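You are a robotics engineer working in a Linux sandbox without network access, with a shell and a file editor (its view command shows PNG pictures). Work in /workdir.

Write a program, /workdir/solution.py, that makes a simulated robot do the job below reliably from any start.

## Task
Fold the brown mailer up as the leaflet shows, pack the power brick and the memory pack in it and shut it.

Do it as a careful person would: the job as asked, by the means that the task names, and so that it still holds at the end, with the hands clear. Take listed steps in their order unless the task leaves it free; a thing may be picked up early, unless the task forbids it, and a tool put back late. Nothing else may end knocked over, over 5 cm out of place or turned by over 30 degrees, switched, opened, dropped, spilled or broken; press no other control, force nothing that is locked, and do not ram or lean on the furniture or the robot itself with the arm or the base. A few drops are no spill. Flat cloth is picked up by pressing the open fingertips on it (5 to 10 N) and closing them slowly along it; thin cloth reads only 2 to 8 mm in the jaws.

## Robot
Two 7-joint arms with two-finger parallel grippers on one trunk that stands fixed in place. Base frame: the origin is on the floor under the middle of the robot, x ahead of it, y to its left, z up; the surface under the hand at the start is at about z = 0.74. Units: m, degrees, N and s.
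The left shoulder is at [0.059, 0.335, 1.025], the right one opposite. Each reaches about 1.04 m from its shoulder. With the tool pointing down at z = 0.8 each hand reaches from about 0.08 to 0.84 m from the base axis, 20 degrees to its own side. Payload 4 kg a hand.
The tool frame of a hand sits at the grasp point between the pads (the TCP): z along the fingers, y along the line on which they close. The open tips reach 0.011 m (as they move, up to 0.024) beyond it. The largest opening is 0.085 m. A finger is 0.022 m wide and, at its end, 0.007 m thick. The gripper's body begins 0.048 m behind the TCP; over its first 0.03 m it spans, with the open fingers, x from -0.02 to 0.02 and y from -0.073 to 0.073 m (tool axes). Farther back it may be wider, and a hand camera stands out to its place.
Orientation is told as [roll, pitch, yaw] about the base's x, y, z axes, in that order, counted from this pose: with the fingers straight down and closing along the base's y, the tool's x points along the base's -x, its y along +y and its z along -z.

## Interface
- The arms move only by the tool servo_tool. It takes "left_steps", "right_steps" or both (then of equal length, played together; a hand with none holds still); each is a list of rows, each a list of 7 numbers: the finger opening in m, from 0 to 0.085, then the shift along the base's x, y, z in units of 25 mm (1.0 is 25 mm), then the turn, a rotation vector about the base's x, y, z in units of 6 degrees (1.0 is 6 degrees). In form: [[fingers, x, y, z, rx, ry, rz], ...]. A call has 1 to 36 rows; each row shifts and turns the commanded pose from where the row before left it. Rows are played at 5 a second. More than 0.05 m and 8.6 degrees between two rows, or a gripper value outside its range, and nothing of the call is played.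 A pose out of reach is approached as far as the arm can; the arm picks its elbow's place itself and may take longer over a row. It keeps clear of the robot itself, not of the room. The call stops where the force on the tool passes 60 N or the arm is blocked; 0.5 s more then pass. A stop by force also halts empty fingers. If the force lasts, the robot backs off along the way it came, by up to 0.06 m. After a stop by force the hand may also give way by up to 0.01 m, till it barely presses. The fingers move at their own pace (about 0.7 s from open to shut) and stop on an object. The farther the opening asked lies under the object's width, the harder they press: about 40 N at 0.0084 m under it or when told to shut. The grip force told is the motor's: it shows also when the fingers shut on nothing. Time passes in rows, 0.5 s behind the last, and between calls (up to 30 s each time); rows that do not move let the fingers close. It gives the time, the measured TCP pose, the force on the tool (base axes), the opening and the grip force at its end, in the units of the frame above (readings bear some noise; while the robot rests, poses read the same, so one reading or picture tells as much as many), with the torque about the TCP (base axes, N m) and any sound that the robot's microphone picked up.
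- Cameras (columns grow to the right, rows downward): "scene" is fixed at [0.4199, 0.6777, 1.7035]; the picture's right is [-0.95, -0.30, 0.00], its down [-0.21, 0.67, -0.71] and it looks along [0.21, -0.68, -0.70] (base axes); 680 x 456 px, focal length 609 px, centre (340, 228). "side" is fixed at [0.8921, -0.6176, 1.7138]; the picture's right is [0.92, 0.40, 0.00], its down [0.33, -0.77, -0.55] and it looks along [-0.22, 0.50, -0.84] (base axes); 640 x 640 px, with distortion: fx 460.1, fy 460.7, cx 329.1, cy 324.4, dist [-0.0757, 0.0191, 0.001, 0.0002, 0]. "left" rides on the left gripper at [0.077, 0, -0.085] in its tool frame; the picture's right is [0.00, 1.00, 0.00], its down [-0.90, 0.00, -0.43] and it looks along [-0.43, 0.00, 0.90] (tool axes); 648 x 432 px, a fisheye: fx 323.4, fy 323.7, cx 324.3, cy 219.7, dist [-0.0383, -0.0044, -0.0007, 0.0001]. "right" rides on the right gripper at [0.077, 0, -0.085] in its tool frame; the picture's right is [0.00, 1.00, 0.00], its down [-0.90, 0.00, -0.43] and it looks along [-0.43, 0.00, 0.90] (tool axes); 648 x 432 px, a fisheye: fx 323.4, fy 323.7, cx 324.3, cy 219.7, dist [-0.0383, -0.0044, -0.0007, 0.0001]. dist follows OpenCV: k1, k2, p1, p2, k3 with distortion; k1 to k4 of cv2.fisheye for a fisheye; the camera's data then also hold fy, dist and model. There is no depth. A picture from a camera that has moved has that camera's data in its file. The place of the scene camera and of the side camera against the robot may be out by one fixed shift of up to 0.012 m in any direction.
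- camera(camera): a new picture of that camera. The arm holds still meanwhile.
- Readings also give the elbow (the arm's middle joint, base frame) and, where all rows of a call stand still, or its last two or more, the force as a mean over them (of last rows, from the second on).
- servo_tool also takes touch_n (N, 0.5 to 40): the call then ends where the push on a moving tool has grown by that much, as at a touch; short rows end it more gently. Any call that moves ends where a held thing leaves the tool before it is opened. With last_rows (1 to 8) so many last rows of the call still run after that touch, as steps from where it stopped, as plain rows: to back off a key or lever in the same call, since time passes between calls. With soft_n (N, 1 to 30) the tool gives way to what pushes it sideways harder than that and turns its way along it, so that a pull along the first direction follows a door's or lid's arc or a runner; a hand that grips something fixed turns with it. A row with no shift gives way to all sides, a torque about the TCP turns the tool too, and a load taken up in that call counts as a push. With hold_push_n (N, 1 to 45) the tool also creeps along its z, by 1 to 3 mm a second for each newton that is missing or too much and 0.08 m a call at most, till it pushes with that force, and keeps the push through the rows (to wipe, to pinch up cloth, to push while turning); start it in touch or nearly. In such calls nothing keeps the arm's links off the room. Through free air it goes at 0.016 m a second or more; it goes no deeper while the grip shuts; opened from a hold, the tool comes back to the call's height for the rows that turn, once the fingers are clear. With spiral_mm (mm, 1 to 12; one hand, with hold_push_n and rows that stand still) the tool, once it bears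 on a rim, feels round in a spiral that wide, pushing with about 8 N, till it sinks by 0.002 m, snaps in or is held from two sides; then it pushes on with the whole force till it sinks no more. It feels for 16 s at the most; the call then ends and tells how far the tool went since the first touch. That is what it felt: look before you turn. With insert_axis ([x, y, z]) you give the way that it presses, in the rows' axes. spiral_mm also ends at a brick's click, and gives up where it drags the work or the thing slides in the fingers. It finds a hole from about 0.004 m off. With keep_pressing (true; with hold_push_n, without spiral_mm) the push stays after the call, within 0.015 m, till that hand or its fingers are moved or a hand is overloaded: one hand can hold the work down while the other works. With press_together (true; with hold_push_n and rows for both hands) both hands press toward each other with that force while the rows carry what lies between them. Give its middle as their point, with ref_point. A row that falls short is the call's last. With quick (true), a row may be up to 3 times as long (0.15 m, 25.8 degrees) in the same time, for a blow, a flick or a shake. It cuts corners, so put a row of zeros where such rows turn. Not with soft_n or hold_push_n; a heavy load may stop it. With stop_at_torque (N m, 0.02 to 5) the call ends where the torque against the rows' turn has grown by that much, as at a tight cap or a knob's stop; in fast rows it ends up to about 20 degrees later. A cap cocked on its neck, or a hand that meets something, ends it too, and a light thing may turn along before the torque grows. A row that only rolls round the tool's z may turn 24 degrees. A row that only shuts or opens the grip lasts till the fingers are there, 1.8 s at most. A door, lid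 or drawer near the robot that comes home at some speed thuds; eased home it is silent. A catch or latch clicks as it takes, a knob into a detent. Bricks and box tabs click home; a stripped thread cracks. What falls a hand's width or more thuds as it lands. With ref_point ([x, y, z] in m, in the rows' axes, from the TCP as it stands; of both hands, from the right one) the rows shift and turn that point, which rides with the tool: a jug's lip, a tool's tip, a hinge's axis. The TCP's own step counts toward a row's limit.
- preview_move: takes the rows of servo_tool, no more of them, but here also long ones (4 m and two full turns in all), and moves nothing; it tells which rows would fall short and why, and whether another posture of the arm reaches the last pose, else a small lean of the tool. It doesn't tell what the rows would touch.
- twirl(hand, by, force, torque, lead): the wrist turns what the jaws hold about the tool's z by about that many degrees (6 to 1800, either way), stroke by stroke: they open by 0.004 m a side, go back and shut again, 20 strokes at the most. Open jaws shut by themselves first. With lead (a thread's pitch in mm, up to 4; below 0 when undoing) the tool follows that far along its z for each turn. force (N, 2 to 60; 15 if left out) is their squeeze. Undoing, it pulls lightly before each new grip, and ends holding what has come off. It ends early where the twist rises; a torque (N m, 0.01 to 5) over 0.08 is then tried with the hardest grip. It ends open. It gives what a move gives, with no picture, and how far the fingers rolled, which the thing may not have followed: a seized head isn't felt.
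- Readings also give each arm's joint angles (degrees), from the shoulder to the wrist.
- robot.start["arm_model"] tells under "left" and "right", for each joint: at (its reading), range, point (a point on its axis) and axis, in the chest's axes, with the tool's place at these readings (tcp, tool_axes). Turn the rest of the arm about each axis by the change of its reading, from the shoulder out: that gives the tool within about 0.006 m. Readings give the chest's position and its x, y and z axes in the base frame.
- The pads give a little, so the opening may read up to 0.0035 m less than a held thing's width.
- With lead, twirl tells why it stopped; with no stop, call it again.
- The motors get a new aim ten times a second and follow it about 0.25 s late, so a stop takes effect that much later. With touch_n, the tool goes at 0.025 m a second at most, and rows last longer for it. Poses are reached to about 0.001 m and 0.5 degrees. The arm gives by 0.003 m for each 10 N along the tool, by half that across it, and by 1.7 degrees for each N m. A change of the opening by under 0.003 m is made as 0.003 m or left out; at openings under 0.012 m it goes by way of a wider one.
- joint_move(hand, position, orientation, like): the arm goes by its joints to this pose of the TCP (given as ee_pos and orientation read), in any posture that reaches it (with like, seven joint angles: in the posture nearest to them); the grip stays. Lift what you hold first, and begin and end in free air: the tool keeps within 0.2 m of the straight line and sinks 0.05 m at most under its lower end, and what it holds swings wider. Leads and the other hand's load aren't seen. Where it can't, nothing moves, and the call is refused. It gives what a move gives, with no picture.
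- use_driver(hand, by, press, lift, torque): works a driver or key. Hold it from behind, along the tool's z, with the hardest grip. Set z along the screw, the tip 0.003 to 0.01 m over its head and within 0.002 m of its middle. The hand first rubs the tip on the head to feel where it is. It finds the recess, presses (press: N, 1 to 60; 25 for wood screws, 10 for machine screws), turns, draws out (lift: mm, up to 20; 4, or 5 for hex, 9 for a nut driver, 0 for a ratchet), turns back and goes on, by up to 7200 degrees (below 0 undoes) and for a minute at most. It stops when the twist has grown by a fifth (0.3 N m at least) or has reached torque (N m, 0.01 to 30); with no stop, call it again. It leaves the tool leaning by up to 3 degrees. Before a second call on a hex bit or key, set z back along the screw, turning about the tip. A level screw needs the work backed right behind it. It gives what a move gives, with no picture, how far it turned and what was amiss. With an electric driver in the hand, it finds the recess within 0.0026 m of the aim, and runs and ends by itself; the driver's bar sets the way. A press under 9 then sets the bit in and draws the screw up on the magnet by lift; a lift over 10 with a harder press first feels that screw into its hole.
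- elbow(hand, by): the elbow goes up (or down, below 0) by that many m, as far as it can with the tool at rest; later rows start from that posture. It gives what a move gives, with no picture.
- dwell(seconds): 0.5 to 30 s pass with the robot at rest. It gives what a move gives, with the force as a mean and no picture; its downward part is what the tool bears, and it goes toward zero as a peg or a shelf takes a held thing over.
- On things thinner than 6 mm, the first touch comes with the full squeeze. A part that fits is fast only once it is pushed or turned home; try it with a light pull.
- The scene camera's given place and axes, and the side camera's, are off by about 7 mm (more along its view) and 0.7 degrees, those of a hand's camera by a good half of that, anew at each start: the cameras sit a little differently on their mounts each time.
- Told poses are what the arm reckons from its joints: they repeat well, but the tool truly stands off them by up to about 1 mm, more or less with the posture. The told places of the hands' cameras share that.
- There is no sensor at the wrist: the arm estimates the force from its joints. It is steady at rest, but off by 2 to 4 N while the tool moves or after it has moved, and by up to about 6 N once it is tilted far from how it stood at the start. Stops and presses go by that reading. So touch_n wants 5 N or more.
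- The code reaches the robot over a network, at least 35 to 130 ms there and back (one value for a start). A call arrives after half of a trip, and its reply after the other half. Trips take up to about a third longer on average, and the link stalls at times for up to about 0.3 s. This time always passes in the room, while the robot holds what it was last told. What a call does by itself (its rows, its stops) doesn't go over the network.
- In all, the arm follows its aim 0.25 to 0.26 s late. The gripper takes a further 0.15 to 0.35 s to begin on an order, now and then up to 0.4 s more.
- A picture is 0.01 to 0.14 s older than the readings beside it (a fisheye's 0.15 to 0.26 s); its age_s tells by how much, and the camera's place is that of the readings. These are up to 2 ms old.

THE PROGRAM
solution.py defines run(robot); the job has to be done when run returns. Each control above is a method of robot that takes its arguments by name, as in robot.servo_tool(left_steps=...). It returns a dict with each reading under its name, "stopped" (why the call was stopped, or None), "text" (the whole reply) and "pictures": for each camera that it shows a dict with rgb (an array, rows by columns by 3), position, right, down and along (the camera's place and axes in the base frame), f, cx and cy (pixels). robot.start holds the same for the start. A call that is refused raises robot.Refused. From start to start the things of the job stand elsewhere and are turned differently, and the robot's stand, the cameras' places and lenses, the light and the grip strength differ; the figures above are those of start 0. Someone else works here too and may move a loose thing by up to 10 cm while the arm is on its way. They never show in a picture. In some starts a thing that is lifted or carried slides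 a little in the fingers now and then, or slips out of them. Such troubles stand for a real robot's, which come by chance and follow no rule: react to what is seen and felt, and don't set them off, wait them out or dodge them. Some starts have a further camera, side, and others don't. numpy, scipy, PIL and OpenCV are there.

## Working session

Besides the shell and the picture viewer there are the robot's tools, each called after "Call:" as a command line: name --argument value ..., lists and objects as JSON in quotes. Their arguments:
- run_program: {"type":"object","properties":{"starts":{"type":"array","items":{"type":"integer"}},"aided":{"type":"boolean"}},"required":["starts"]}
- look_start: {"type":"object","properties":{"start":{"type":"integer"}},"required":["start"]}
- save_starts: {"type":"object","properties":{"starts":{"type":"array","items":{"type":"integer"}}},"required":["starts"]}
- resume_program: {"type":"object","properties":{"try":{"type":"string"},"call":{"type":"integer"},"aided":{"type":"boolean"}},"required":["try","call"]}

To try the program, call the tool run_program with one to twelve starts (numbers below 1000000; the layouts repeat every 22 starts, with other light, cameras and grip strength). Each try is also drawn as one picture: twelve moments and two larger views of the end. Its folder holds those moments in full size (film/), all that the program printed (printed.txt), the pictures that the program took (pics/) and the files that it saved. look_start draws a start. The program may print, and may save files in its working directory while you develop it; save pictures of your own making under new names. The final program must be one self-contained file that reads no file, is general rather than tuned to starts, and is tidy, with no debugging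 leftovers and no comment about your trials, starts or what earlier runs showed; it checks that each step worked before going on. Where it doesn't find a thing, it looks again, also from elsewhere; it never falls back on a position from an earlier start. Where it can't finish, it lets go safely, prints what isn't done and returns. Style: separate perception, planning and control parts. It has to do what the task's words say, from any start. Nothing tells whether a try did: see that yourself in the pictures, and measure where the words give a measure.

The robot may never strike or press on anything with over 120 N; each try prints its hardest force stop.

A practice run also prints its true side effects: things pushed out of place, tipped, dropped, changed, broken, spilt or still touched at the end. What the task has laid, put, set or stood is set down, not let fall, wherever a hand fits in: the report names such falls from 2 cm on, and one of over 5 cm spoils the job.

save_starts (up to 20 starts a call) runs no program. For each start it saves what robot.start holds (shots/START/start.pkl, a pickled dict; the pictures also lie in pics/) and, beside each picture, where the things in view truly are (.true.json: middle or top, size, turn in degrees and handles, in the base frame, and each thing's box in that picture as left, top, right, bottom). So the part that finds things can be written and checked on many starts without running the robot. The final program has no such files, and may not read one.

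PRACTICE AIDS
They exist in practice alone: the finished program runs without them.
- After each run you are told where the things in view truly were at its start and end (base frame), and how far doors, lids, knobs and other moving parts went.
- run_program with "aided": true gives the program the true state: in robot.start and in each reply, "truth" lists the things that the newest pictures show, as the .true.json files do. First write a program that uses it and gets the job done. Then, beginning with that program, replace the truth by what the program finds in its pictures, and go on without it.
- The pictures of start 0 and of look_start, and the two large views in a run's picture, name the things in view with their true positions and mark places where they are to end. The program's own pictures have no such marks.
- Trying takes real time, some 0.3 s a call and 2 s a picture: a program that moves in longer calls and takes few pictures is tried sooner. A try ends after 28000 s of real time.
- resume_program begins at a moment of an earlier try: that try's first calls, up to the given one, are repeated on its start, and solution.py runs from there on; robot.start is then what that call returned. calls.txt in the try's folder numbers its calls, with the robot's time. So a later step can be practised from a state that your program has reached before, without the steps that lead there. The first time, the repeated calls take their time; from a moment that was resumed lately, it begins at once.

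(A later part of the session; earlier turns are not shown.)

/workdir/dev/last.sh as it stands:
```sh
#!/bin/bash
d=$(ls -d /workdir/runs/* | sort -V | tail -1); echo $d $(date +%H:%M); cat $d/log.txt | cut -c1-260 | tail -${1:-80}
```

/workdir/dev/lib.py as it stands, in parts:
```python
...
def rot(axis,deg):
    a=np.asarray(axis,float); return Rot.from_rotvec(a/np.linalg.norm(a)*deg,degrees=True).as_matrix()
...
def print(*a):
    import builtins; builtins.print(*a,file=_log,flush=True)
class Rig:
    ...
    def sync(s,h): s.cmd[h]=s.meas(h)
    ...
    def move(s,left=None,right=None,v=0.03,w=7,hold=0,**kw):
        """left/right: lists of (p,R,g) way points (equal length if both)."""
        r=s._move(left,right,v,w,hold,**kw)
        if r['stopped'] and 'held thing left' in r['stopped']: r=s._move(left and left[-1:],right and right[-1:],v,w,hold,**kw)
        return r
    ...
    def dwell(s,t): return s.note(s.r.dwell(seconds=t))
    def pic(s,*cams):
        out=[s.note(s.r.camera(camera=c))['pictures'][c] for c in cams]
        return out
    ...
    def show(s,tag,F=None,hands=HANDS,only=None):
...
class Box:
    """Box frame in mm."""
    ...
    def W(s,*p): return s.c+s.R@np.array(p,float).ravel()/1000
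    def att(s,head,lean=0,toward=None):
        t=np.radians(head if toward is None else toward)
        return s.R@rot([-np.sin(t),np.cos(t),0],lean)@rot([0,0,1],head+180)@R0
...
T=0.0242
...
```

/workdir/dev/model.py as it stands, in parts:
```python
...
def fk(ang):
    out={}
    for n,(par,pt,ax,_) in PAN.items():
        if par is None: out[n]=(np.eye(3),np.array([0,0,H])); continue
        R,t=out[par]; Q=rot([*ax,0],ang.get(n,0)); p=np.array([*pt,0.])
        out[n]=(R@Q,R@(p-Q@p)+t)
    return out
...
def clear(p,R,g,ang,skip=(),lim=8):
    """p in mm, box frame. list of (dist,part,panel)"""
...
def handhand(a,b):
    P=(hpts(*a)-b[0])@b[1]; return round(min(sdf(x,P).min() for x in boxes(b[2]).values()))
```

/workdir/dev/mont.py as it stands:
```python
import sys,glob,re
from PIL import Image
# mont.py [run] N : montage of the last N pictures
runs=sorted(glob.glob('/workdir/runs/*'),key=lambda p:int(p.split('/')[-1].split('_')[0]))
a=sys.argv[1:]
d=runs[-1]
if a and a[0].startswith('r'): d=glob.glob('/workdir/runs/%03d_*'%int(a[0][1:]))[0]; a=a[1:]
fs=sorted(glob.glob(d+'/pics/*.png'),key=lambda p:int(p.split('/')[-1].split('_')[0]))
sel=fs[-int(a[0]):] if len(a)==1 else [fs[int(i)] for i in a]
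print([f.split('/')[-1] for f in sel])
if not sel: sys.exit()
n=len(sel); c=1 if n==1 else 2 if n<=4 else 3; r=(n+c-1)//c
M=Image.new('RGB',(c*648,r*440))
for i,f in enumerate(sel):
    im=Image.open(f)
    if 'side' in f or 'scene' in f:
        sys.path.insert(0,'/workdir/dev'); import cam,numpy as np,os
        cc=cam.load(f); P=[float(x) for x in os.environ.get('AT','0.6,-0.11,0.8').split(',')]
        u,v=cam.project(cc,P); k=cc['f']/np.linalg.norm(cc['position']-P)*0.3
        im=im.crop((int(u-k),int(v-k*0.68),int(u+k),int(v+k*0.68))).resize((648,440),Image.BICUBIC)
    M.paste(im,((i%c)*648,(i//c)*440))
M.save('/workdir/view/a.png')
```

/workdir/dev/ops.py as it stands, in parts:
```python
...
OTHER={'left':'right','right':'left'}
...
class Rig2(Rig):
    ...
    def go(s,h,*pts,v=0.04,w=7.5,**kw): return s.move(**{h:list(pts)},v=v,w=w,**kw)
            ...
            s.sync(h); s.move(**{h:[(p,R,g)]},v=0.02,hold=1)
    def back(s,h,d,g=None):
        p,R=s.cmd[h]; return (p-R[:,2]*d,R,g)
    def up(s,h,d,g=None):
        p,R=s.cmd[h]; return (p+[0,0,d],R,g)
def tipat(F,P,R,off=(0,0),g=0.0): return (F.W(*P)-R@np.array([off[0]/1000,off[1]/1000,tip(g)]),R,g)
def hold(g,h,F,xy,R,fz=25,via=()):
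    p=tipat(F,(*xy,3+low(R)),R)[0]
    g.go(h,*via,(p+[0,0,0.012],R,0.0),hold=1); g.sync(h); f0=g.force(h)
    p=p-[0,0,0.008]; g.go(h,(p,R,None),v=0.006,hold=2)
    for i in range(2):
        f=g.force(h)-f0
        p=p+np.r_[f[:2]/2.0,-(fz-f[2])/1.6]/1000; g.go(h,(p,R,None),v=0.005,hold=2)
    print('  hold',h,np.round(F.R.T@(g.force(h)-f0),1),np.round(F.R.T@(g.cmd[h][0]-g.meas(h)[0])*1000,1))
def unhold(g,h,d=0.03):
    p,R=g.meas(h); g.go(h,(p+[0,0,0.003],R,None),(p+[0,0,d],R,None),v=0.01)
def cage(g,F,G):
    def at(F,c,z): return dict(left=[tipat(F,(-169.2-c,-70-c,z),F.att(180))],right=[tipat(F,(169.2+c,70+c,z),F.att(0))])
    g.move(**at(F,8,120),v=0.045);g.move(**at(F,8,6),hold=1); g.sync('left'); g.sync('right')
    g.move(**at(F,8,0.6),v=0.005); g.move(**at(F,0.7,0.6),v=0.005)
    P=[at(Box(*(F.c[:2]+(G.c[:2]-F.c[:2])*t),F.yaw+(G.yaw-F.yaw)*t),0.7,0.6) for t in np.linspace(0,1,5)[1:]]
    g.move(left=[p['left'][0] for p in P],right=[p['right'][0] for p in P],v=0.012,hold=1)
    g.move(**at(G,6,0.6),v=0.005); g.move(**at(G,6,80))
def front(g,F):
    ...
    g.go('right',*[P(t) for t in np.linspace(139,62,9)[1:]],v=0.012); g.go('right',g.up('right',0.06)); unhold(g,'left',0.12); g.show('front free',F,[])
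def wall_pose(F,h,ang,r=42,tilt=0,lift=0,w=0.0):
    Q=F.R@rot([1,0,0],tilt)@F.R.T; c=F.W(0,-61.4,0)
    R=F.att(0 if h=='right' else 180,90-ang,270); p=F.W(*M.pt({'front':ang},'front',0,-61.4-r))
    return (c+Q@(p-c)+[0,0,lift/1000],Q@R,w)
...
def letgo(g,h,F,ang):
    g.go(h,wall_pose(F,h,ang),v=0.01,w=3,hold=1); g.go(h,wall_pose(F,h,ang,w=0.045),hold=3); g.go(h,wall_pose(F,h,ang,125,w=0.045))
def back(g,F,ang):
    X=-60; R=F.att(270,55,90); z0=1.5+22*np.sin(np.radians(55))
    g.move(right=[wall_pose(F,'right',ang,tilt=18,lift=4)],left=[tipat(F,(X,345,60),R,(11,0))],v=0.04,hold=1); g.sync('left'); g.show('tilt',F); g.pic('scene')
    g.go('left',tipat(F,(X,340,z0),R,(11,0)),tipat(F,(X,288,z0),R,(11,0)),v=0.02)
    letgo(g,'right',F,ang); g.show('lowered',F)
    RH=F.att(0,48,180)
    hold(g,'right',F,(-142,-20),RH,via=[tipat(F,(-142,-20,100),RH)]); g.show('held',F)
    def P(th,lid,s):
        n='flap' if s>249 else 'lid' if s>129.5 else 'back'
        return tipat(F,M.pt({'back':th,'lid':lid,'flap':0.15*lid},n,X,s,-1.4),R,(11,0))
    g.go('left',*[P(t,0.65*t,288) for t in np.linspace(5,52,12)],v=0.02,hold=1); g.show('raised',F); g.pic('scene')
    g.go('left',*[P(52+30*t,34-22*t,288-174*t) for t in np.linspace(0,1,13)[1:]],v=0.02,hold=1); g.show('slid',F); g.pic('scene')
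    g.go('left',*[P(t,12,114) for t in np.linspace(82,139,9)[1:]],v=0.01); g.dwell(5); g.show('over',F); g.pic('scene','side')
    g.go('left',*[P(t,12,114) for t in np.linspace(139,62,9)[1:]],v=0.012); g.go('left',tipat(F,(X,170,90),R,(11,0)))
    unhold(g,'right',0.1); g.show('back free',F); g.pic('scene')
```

View /workdir/runs/020_start0/film.png

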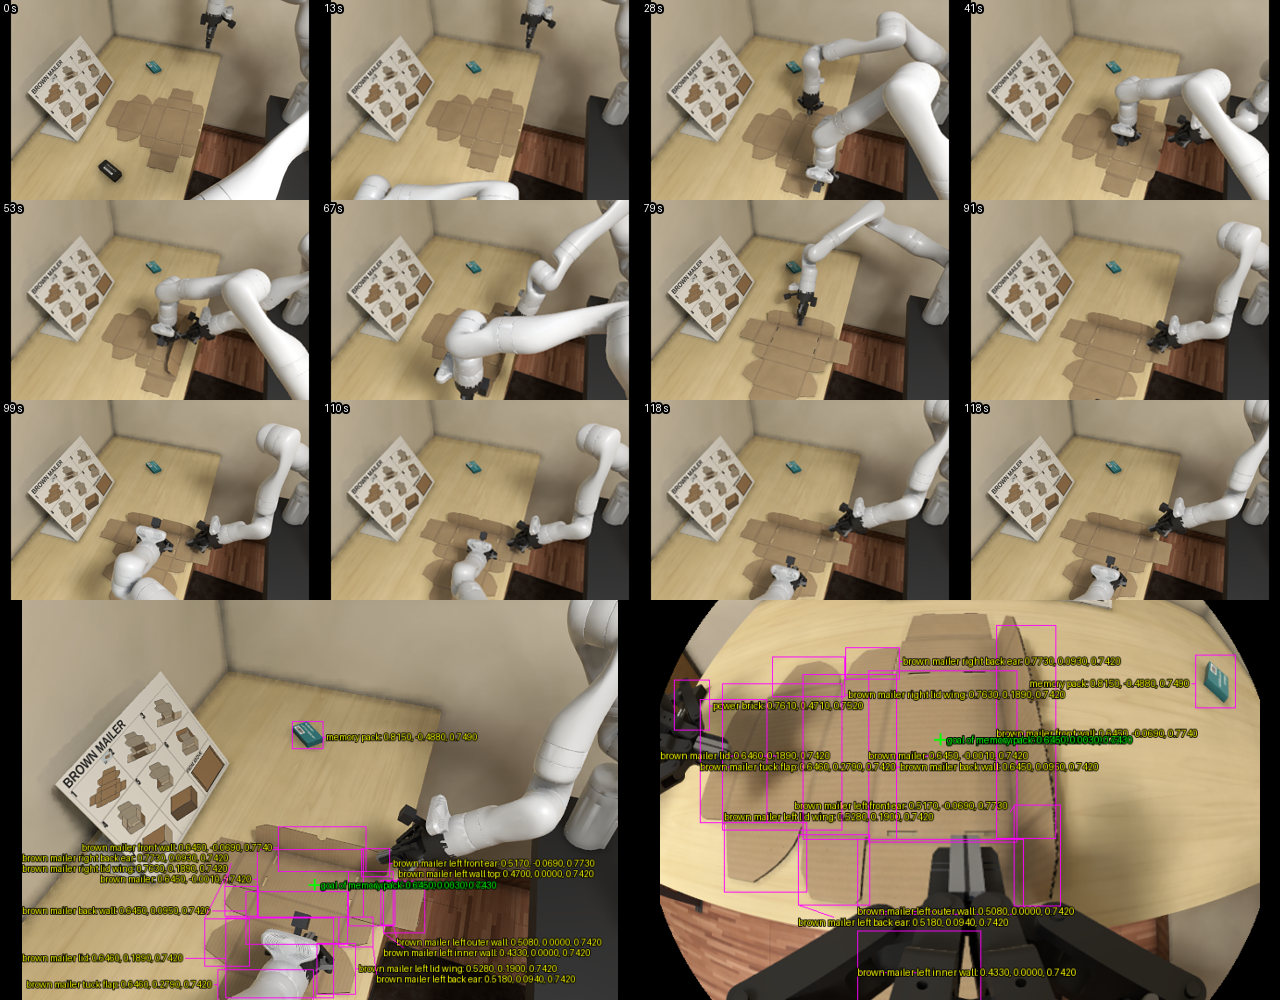

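```bash
cd /workdir; cat runs/020_start0/calls.txt | tr '\n' ';'
```

```text
1 6.8 s servo_tool;2 9.0 s servo_tool;3 12.8 s servo_tool;4 15.5 s servo_tool;5 16.7 s servo_tool;6 20.5 s servo_tool;7 22.1 s servo_tool;8 23.1 s servo_tool;9 24.3 s servo_tool;10 27.5 s servo_tool;11 28.5 s servo_tool;12 29.9 s servo_tool;13 35.2 s servo_tool;14 36.2 s servo_tool;15 38.0 s servo_tool;16 39.4 s servo_tool;17 40.6 s servo_tool;18 42.2 s servo_tool;19 47.6 s servo_tool;20 53.2 s dwell;21 55.5 s servo_tool;22 56.7 s servo_tool;23 60.1 s servo_tool;24 63.1 s servo_tool;25 66.6 s servo_tool;26 68.0 s servo_tool;27 70.2 s servo_tool;28 74.8 s servo_tool;29 78.8 s servo_tool;30 78.9 s camera;31 80.5 s servo_tool;32 82.5 s servo_tool;33 84.5 s servo_tool;34 85.7 s servo_tool;35 89.1 s servo_tool;36 90.9 s servo_tool;37 92.3 s servo_tool;38 93.5 s servo_tool;39 99.0 s servo_tool;40 99.1 s camera;41 102.3 s servo_tool;42 102.4 s camera;43 104.6 s servo_tool;44 110.2 s dwell;45 110.3 s camera;46 110.4 s camera;47 112.6 s servo_tool;48 114.6 s servo_tool;49 117.6 s servo_tool;50 117.7 s camera;
```

```bash
cd /workdir; cat > solution.py <<'EOF'
import sys; sys.path.insert(0,'/workdir/dev')
from ops import *
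from lib import print
def run(robot):
    g=Rig2(robot); g.g['right']=0.0; F=Box(0.645,0.0,0); ang=78
    g.go('left',tipat(F,(-60,400,120),F.att(270,55,90),(11,0)))
    for tilt,lift in ((18,20),(25,20),(30,20),(30,40),(35,40),(40,40),(40,20),(0,0)):
        g.go('right',wall_pose(F,'right',ang,tilt=tilt,lift=lift),v=0.01,w=3,hold=3); g.show(f'{tilt} {lift}',F,['right'])
        print('    ',{n:round((t['centre'][2]-0.74)*1000) for n,t in g.truth.items() if t['n']==g.n and n in('tuck flap','lid','back wall','left inner wall','right inner wall')})
EOF
```

```text
(no output)
```

Call:
resume_program --try "020_start0" --call 28 --aided true

```text
start 0: the program ran to its end; ended at 95 s after 9 calls; force stops 0; side effects: mailer front is still touched; picture: runs/021_start0/film.png
truly, at the start (base frame, m): brown mailer middle [0.594, -0.115, 0.741], turned -87.0 degrees; power brick middle [0.768, 0.203, 0.752], turned 158.0 degrees; brown mailer inside top [0.598, -0.114, 0.743], turned -87.0 degrees; memory pack middle [0.815, -0.488, 0.749], turned 138.0 degrees; brown mailer right inner wall middle [0.604, -0.326, 0.741], turned to 0.0 degrees (shut 90.0, open 0.0); brown mailer right wall top middle [0.602, -0.289, 0.741], turned to 0.0 degrees (shut 90.0, open 0.0); brown mailer right front ear middle [0.506, -0.246, 0.741], turned to -0.0 degrees (shut 90.0, open 0.0); brown mailer right outer wall middle [0.6, -0.252, 0.741], turned to 0.0 degrees (shut 90.0, open 0.0); brown mailer right back ear middle [0.694, -0.238, 0.741], turned to 0.0 degrees (shut 90.0, open 0.0); brown mailer front wall middle [0.499, -0.119, 0.741], turned to 0.0 degrees (shut 90.0, open 0.0); brown mailer right lid wing middle [0.789, -0.223, 0.741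], turned to 0.0 degrees (shut 90.0, open 0.0)
truly, at the end (base frame, m): brown mailer middle [0.646, 0.0, 0.741], turned 0.0 degrees; power brick middle [0.761, 0.471, 0.752], turned -180.0 degrees; brown mailer inside top [0.646, 0.004, 0.743], turned 0.0 degrees; memory pack middle [0.815, -0.488, 0.749], turned 138.0 degrees; brown mailer front wall middle [0.646, -0.069, 0.775], turned to 78.0 degrees (shut 90.0, open 0.0); brown mailer left front ear middle [0.519, -0.07, 0.773], turned to -0.6 degrees (shut 90.0, open 0.0); brown mailer right front ear middle [0.774, -0.069, 0.773], turned to -0.6 degrees (shut 90.0, open 0.0); brown mailer left outer wall middle [0.508, -0.001, 0.742], turned to 0.1 degrees (shut 90.0, open 0.0); brown mailer right outer wall middle [0.783, 0.0, 0.742], turned to 0.1 degrees (shut 90.0, open 0.0); brown mailer back wall middle [0.646, 0.095, 0.741], turned to -0.0 degrees (shut 90.0, open 0.0); brown mailer left wall top middle [0.471, -0.001, 0.742], turned to 0.0 degrees (shut 90.0, open 0.0); brown mailer right wall top middle [0.821, 0.0, 0.742], turned to 0.2 degrees (shut 90.0, open 0.0); brown mailer tuck flap middle [0.645, 0.279, 0.741], turned to 0.0 degrees (shut 90.0, open 0.0); brown mailer left back ear middle [0.518, 0.093, 0.742], turned to 0.1 degrees (shut 90.0, open 0.0); brown mailer right back ear middle [0.773, 0.094, 0.742], turned to 0.1 degrees (shut 90.0, open 0.0); brown mailer left inner wall middle [0.434, -0.001, 0.742], turned to -0.0 degrees (shut 90.0, open 0.0)
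truly, parts that move: brown mailer right inner wall turns from 90 (shut) to 0 (open) degrees: 0 at the start, 0 to 0 on the way, 0 at the end; brown mailer right wall top turns from 90 (shut) to 0 (open) degrees: 0 at the start, 0 to 0.2 on the way, 0.2 at the end; brown mailer right front ear turns from 90 (shut) to 0 (open) degrees: -0 at the start, -0.6 to -0 on the way, -0.6 at the end; brown mailer right outer wall turns from 90 (shut) to 0 (open) degrees: 0 at the start, 0 to 0.1 on the way, 0.1 at the end; brown mailer right back ear turns from 90 (shut) to 0 (open) degrees: 0 at the start, 0 to 0.1 on the way, 0.1 at the end; brown mailer front wall turns from 90 (shut) to 0 (open) degrees: 0 at the start, 0 to 134.5 on the way, 78 at the end; brown mailer right lid wing turns from 90 (shut) to 0 (open) degrees: 0 at the start, 0 to 0 on the way, 0 at the end; brown mailer left lid wing turns from 90 (shut) to 0 (open) degrees: 0 at the start, 0 to 0 on the way, 0 at the end
```

```bash
cd /workdir; dev/last.sh
```

```text
/workdir/runs/021_start0 01:11
[2] 81s 18 20: R(1.0,-83.2,57.4) f(1,1,-1) g3 M(1,-1,17;0,3) FW=57
     {'back wall': 11, 'left inner wall': 15, 'tuck flap': 3}
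[3] 83s 25 20: R(1.4,-87.9,54.8) f(-1,1,1) g3 M(2,-1,17;0,3) FW=50
     {'back wall': 12, 'left inner wall': 16, 'tuck flap': 3}
[4] 84s 30 20: R(0.9,-91.1,51.7) f(-1,2,1) g3 M(1,-1,17;0,3) FW=45
     {'back wall': 12, 'left inner wall': 16, 'tuck flap': 3}
[5] 86s 30 40: R(1.4,-91.0,71.9) f(1,1,0) g3 M(2,-1,34;0,6) FW=42
     {'back wall': 24, 'left inner wall': 33, 'tuck flap': 5}
[6] 88s 35 40: R(1.0,-93.6,69.3) f(-1,3,0) g3 M(1,-1,34;0,6) FW=37
     {'back wall': 24, 'left inner wall': 34, 'tuck flap': 5}
[7] 89s 40 40: R(1.3,-96.2,67.2) f(-2,0,0) g3 M(1,-1,35;0,5) FW=33
     {'back wall': 26, 'left inner wall': 34, 'tuck flap': 9}
[8] 91s 40 20: R(0.6,-96.0,46.8) f(-0,0,4) g3 M(1,-1,18;0,3) FW=35
     {'back wall': 13, 'left inner wall': 17, 'tuck flap': 3}
[9] 95s 0 0: R(0.9,-70.9,43.6) f(-0,1,3) g3 M(1,0,1;0,0) FW=78
     {'back wall': 1, 'left inner wall': 2, 'tuck flap': 1}
```

```bash
cd /workdir; python3 - <<'EOF'
s=open('dev/ops.py').read()
s=s.replace('''def wall_pose(F,h,ang,r=42,tilt=0,lift=0,w=0.0):
    Q=F.R@rot([1,0,0],tilt)@F.R.T; c=F.W(0,-61.4,0)''','''def wall_pose(F,h,ang,r=42,tilt=0,lift=0,w=0.0):
    """tilt>0 raises the +X side"""
    Q=F.R@rot([0,1,0],-tilt)@F.R.T; c=F.W(-245*np.sign(tilt),0,0)''')
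s=s.replace('''    g.move(right=[wall_pose(F,'right',ang,tilt=18,lift=4)],left=[tipat(F,(X,345,60),R,(11,0))],v=0.04,hold=1); g.sync('left'); g.show('tilt',F); g.pic('scene')
    g.go('left',tipat(F,(X,340,z0),R,(11,0)),tipat(F,(X,288,z0),R,(11,0)),v=0.02)''','''    X0=40
    g.move(right=[wall_pose(F,'right',ang,tilt=15,lift=2)],left=[tipat(F,(X0,345,60),R,(11,0))],v=0.04,hold=1); g.sync('left'); g.show('tilt',F)
    g.go('left',tipat(F,(X0,340,z0),R,(11,0)),tipat(F,(X0,288,z0),R,(11,0)),v=0.02); g.pic('scene')''')
s=s.replace('''    def P(th,lid,s):''','''    def P(th,lid,s,X=X):''')
s=s.replace('''[P(t,0.65*t,288) for t in np.linspace(5,52,12)]''','''[P(5+65*t,3+12*t,288,X0+(X-X0)*t) for t in np.linspace(0,1,14)]''')
s=s.replace('''P(52+30*t,34-22*t,288-174*t)''','''P(70+14*t,15-10*t,288-174*t)''').replace("np.linspace(82,139,9)","np.linspace(84,139,9)")
open('dev/ops.py','w').write(s)
EOF
cat > solution.py <<'EOF'
import sys; sys.path.insert(0,'/workdir/dev')
from ops import *
from lib import print
def run(robot):
    g=Rig2(robot); g.g['right']=0.0; F=Box(0.645,0.0,0); ang=78
    back(g,F,ang)
EOF
```

```text
(no output)
```

Call:
resume_program --try "020_start0" --call 28 --aided true

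```text
start 0: the program ran to its end; ended at 119 s after 22 calls; force stops 0; side effects: none; picture: runs/022_start0/film.png
truly, at the start (base frame, m): brown mailer middle [0.594, -0.115, 0.741], turned -87.0 degrees; power brick middle [0.768, 0.203, 0.752], turned 158.0 degrees; brown mailer inside top [0.598, -0.114, 0.743], turned -87.0 degrees; memory pack middle [0.815, -0.488, 0.749], turned 138.0 degrees; brown mailer right inner wall middle [0.604, -0.326, 0.741], turned to 0.0 degrees (shut 90.0, open 0.0); brown mailer right wall top middle [0.602, -0.289, 0.741], turned to 0.0 degrees (shut 90.0, open 0.0); brown mailer right front ear middle [0.506, -0.246, 0.741], turned to -0.0 degrees (shut 90.0, open 0.0); brown mailer right outer wall middle [0.6, -0.252, 0.741], turned to 0.0 degrees (shut 90.0, open 0.0); brown mailer right back ear middle [0.694, -0.238, 0.741], turned to 0.0 degrees (shut 90.0, open 0.0); brown mailer front wall middle [0.499, -0.119, 0.741], turned to 0.0 degrees (shut 90.0, open 0.0); brown mailer right lid wing middle [0.789, -0.223, 0.741], turned to 0.0 degrees (shut 90.0, open 0.0)
truly, at the end (base frame, m): brown mailer middle [0.647, -0.002, 0.742], turned 0.0 degrees; power brick middle [0.761, 0.471, 0.752], turned -180.0 degrees; brown mailer inside top [0.647, 0.002, 0.743], turned 0.0 degrees; memory pack middle [0.815, -0.488, 0.749], turned 138.0 degrees; brown mailer left front ear middle [0.519, -0.071, 0.773], turned to -0.6 degrees (shut 90.0, open 0.0); brown mailer left lid wing middle [0.529, 0.088, 0.867], turned to 1.1 degrees (shut 90.0, open 0.0); brown mailer left wall top middle [0.472, -0.002, 0.742], turned to 1.0 degrees (shut 90.0, open 0.0); brown mailer lid middle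 [0.647, 0.088, 0.866], turned to 0.4 degrees (shut 90.0, open 0.0); brown mailer left outer wall middle [0.509, -0.002, 0.741], turned to -0.0 degrees (shut 90.0, open 0.0); brown mailer left back ear middle [0.519, 0.067, 0.773], turned to -0.8 degrees (shut 90.0, open 0.0); brown mailer left inner wall middle [0.435, -0.002, 0.742], turned to -0.0 degrees (shut 90.0, open 0.0); brown mailer back wall middle [0.647, 0.067, 0.775], turned to 76.8 degrees (shut 90.0, open 0.0); brown mailer tuck flap middle [0.647, 0.108, 0.954], turned to 0.9 degrees (shut 90.0, open 0.0); brown mailer front wall middle [0.647, -0.071, 0.774], turned to 77.7 degrees (shut 90.0, open 0.0); brown mailer right lid wing middle [0.764, 0.089, 0.867], turned to 0.1 degrees (shut 90.0, open 0.0); brown mailer right back ear middle [0.774, 0.068, 0.773], turned to -0.8 degrees (shut 90.0, open 0.0)
truly, parts that move: brown mailer right inner wall turns from 90 (shut) to 0 (open) degrees: 0 at the start, 0 to 0 on the way, 0 at the end; brown mailer right wall top turns from 90 (shut) to 0 (open) degrees: 0 at the start, 0 to 0.2 on the way, 0.2 at the end; brown mailer right front ear turns from 90 (shut) to 0 (open) degrees: -0 at the start, -0.6 to -0 on the way, -0.6 at the end; brown mailer right outer wall turns from 90 (shut) to 0 (open) degrees: 0 at the start, 0 to 0.3 on the way, 0.3 at the end; brown mailer right back ear turns from 90 (shut) to 0 (open) degrees: 0 at the start, -5.9 to 0.1 on the way, -0.8 at the end; brown mailer front wall turns from 90 (shut) to 0 (open) degrees: 0 at the start, 0 to 81.2 on the way, 77.7 at the end; brown mailer right lid wing turns from 90 (shut) to 0 (open) degrees: 0 at the start, 0 to 0.1 on the way, 0.1 at the end; brown mailer left front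 ear turns from 90 (shut) to 0 (open) degrees: -0.6 at the start, -0.6 to -0.6 on the way, -0.6 at the end
```

```bash
cd /workdir; dev/last.sh; AT=0.62,0.08,0.85 python3 dev/mont.py 6
```

```text
/workdir/runs/022_start0 01:15
[1] 79s tilt: L(40.3,371.3,64.4) f(0,1,0) g0 R(-18.0,-70.0,105.9) f(-2,-1,-0) g3 M(-5,0,59;0,16) FW=72
[6] 86s lowered: L(39.7,313.8,24.8) f(1,1,1) g0 R(2.1,-87.7,123.7) f(-1,1,-0) g45 M(2,0,5;0,3) BW=2 FW=78 lid=2
  hold right [-1.1 -1.8 25. ] [ -3.4  -1.8 -12.8]
[10] 94s held: L(39.4,314.1,25.1) f(1,1,1) g0 R(-159.1,-20.0,26.2) f(-2,-1,27) g0 M(2,-2,2;0,0) BW=5 FW=78 lid=4
[11] 100s raised: L(-59.5,125.2,229.0) f(1,1,0) g0 R(-159.1,-20.0,26.1) f(-2,-0,26) g0 M(2,-2,5;0,2) BW=74 FW=78 LOW=2 lid=9 TF=3
[13] 104s slid: L(-59.4,95.3,58.5) f(2,3,2) g0 R(-159.1,-20.0,26.1) f(-2,0,26) g0 M(2,-2,2;0,0) BW=81 FW=78
[16] 112s over: L(-59.1,50.7,45.4) f(0,7,9) g0 R(-159.1,-20.1,26.1) f(-1,0,26) g0 M(2,-2,1;0,0) BW=138 FW=78 LBE=-6 RBE=-6
[21] 119s back free: L(-58.7,195.6,94.3) f(-0,-1,0) g0 R(-158.7,-19.8,125.4) f(-1,-0,0) g0 M(2,-2,2;0,0) BW=77 FW=78
['044_scene.png', '056_scene.png', '058_scene.png', '062_scene.png', '063_side.png', '068_scene.png']
```

View /workdir/view/a.png

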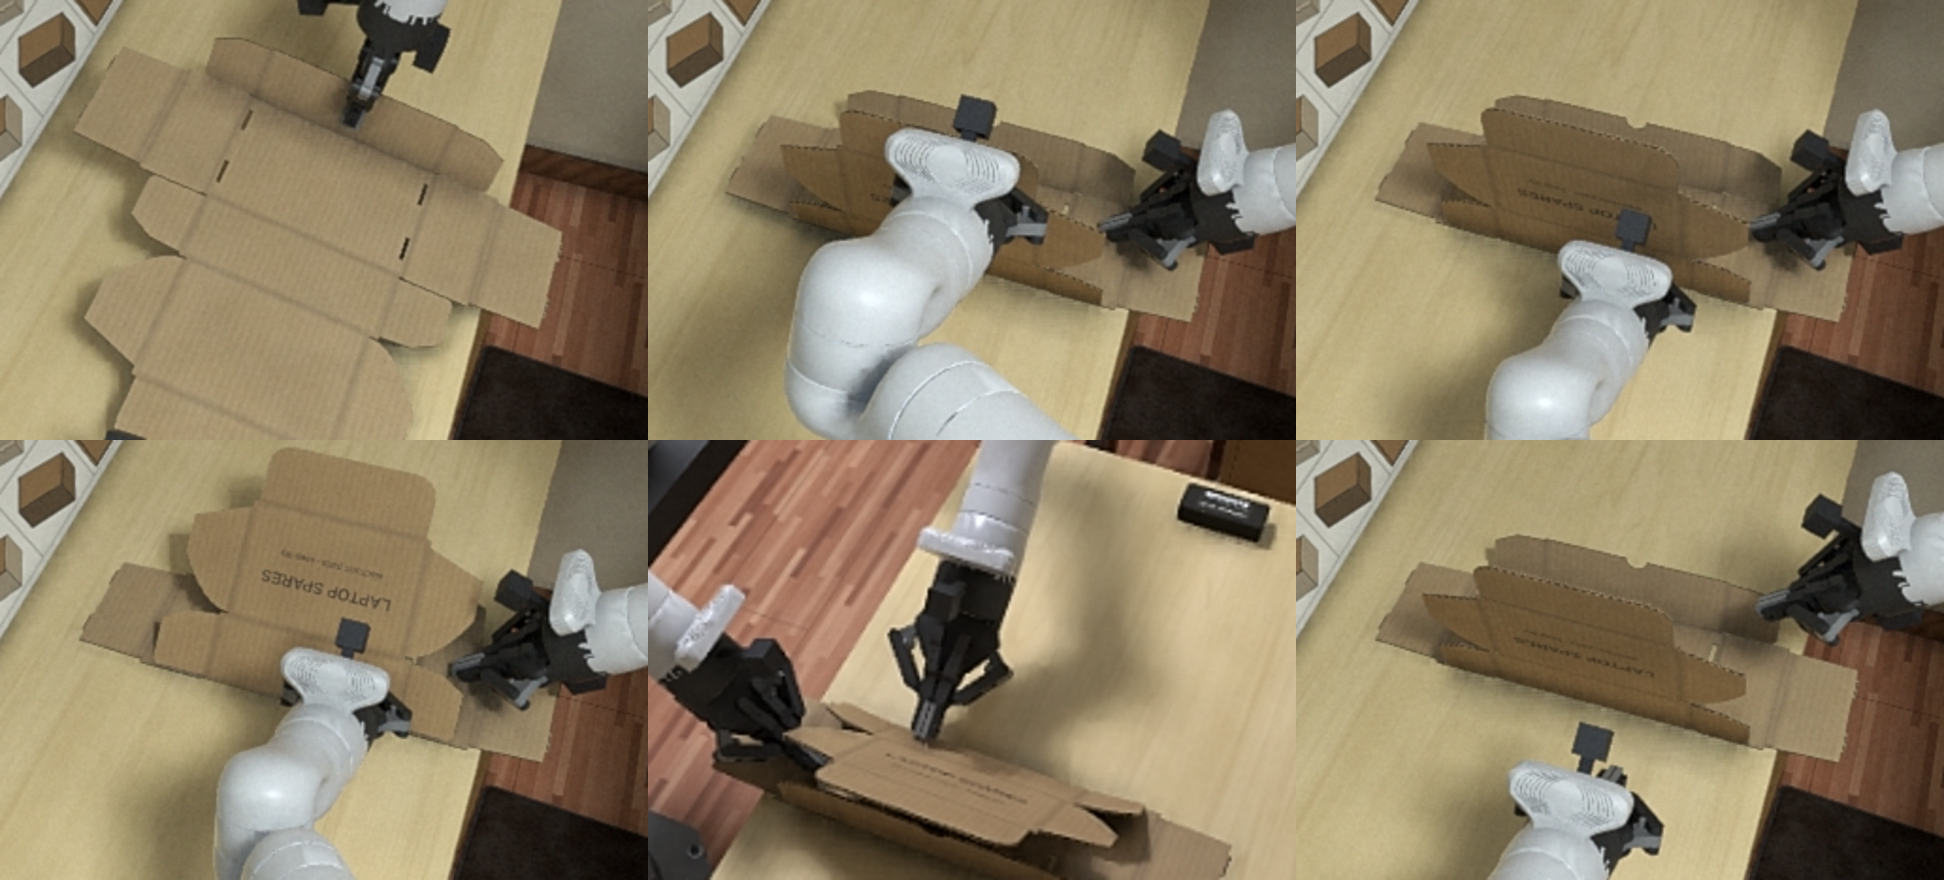

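```bash
cd /workdir; python3 - <<'EOF'
s=open('dev/ops.py').read()
s=s[:s.index('def back(')]
s=s.replace('''    g.move(**at(F,8,0.6),v=0.005); g.move(**at(F,0.7,0.6),v=0.005)
    P=[at(Box(*(F.c[:2]+(G.c[:2]-F.c[:2])*t),F.yaw+(G.yaw-F.yaw)*t),0.7,0.6) for t in np.linspace(0,1,5)[1:]]
    g.move(left=[p['left'][0] for p in P],right=[p['right'][0] for p in P],v=0.012,hold=1)
    g.move(**at(G,6,0.6),v=0.005); g.move(**at(G,6,80))''','''    Z=-1.2
    g.move(**at(F,8,Z),v=0.005); g.show('down',F); g.move(**at(F,1.2,Z),v=0.005); g.show('in',F)
    P=[at(Box(*(F.c[:2]+(G.c[:2]-F.c[:2])*t),F.yaw+(G.yaw-F.yaw)*t),1.2,Z) for t in np.linspace(0,1,5)[1:]]
    g.move(left=[p['left'][0] for p in P],right=[p['right'][0] for p in P],v=0.012,hold=1); g.show('moved',G)
    g.move(**at(G,6,Z),v=0.005); g.move(**at(G,6,80))''')
s+='''
SIDE={'right':1,'left':-1}; KEY={1:'R',-1:'L'}
def finger_pts(R,depth=(0,)):
    return np.array([R@np.array([x,y,-d]) for x in(-11,11) for y in(-7,7) for d in depth])
def against(F,R,P,n,depth=(0,)):
    """tip pose such that the finger touches the face through P (outer normal n, box frame)"""
    k=-(finger_pts(F.R.T@R,depth)@n).min()
    return tipat(F,np.array(P)+n*k,R)
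def face(ang,name,x,y):
    Q,t=M.fk(ang)[name]; return Q@np.array([x,y,-1.4])+t,-Q[:,2]
def back(g,F,ang):
    R=F.att(180,55,0); z0=1.5+22*np.sin(np.radians(55))
    g.move(left=[wall_pose(F,'left',ang,tilt=10,lift=2)],right=[tipat(F,(185,200,60),R,(11,0))],v=0.04,hold=1); g.sync('right'); g.show('tilt',F)
    g.go('right',tipat(F,(180,200,z0),R,(11,0)),tipat(F,(127,200,z0),R,(11,0)),v=0.02)
    letgo(g,'left',F,ang); g.show('lowered',F)
    RH=F.att(180,10,180)
    hold(g,'left',F,(10,-10),RH,via=[tipat(F,(10,-10,100),RH)]); g.show('held',F)
    def P(t):
        p,n=face({'back':t},'wingR',133,200); return against(F,R,p,n,(0,22))
    g.go('right',*[P(t) for t in np.linspace(16,92,12)],v=0.02,hold=5); g.show('raised',F); g.pic('side')
    g.go('right',*[P(t) for t in np.linspace(92,36,8)],v=0.025); unhold(g,'left',0.1); g.show('rest',F)
    RH=F.att(0,48,180)
    hold(g,'left',F,(-142,-20),RH,via=[tipat(F,(-142,-20,100),RH)]); g.show('held',F)
    g.go('right',*[P(t) for t in np.linspace(36,141,15)],v=0.02); g.dwell(5); g.show('over',F); g.pic('side')
    g.go('right',*[P(t) for t in np.linspace(141,68,10)],v=0.025); g.go('right',g.back('right',0.06))
    unhold(g,'left',0.1); g.show('back free',F)
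def ear_path(F,s,end,wall):
    name=('bear' if end>0 else 'fear')+KEY[s]; wn='back' if end>0 else 'front'
    def P(a,gap=0,lift=0):
        p,n=face({wn:wall,name:a},name,s*140,end*(61.4+(16 if end>0 else 26)))
        if end>0:
            t=np.clip((a-80)/70,0,1); az=(5-65*t); R=F.att(90+90*s,48-18*t,az if s>0 else 180-az)
        else: R=F.att(90-90*s)
        return against(F,R,p+n*gap+[0,0,lift],n)
    return P
def ears(g,F,h,fw,bw,top=160):
    s=SIDE[h]; o=OTHER[h]; RH=F.att(90+90*s,15,90+90*s)
    hold(g,o,F,(-50*s,-5),RH,via=[tipat(F,(-50*s,-5,110),RH)])
    for end,wall in ((1,bw),(-1,fw)):
        P=ear_path(F,s,end,wall); p,R,_=P(0,18)
        pre=[(p-R[:,2]*0.09+F.R@[0,0,0.03],R,0.0)]
        g.go(h,*pre,(p,R,0.0),hold=1); g.sync(h)
        g.go(h,*[P(a) for a in np.linspace(0,top,17)],v=0.012); g.dwell(4); g.show('ear over',F,[h]); g.pic('side')
        g.go(h,*[P(a) for a in np.linspace(top,80,9)],v=0.015); g.go(h,g.back(h,0.09),g.up(h,0.1) if end<0 else tipat(F,(s*190,-40,110),F.att(90-90*s))); g.show('ear free',F,[h])
    unhold(g,o,0.11)
'''
open('dev/ops.py','w').write(s)
EOF
cat > /tmp/t.py <<'EOF'
import sys; sys.path.insert(0,'/workdir/dev')
from ops import *; from builtins import print
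F=Box(0,0,0,0)
def chk(w,ang,skip=(),lim=8): return M.clear(w[0]*1000,w[1],w[2]*1000,ang,skip,lim)
R=F.att(180,55,0)
for t in (16,40,70,92,120,136):
    p,n=face({'back':t},'wingR',133,200); print(t,chk(against(F,R,p,n,(0,22)),{'back':t,'front':78}))
for end in (1,-1):
    P=ear_path(F,1,end,78)
    for a in (0,30,60,90,120,140,160):
        ang={'front':78,'back':78,'bearR':a if end>0 else 90,'fearR':a if end<0 else 0}
        RH=F.att(180,15,180); hp=tipat(F,(-50,-5,5),RH); w=P(a)
        print(end,a,chk(w,ang),M.handhand((w[0]*1000,w[1],0),(hp[0]*1000,RH,0)))
EOF
python3 /tmp/t.py
```

```text
Traceback (most recent call last):
  File "/tmp/t.py", line 7, in <module>
    p,n=face({'back':t},'wingR',133,200); print(t,chk(against(F,R,p,n,(0,22)),{'back':t,'front':78}))
                                                      ~~~~~~~^^^^^^^^^^^^^^^^
  File "/workdir/dev/ops.py", line 54, in against
    return tipat(F,np.array(P)+n*k,R)
           ^^^^^
NameError: name 'tipat' is not defined
```

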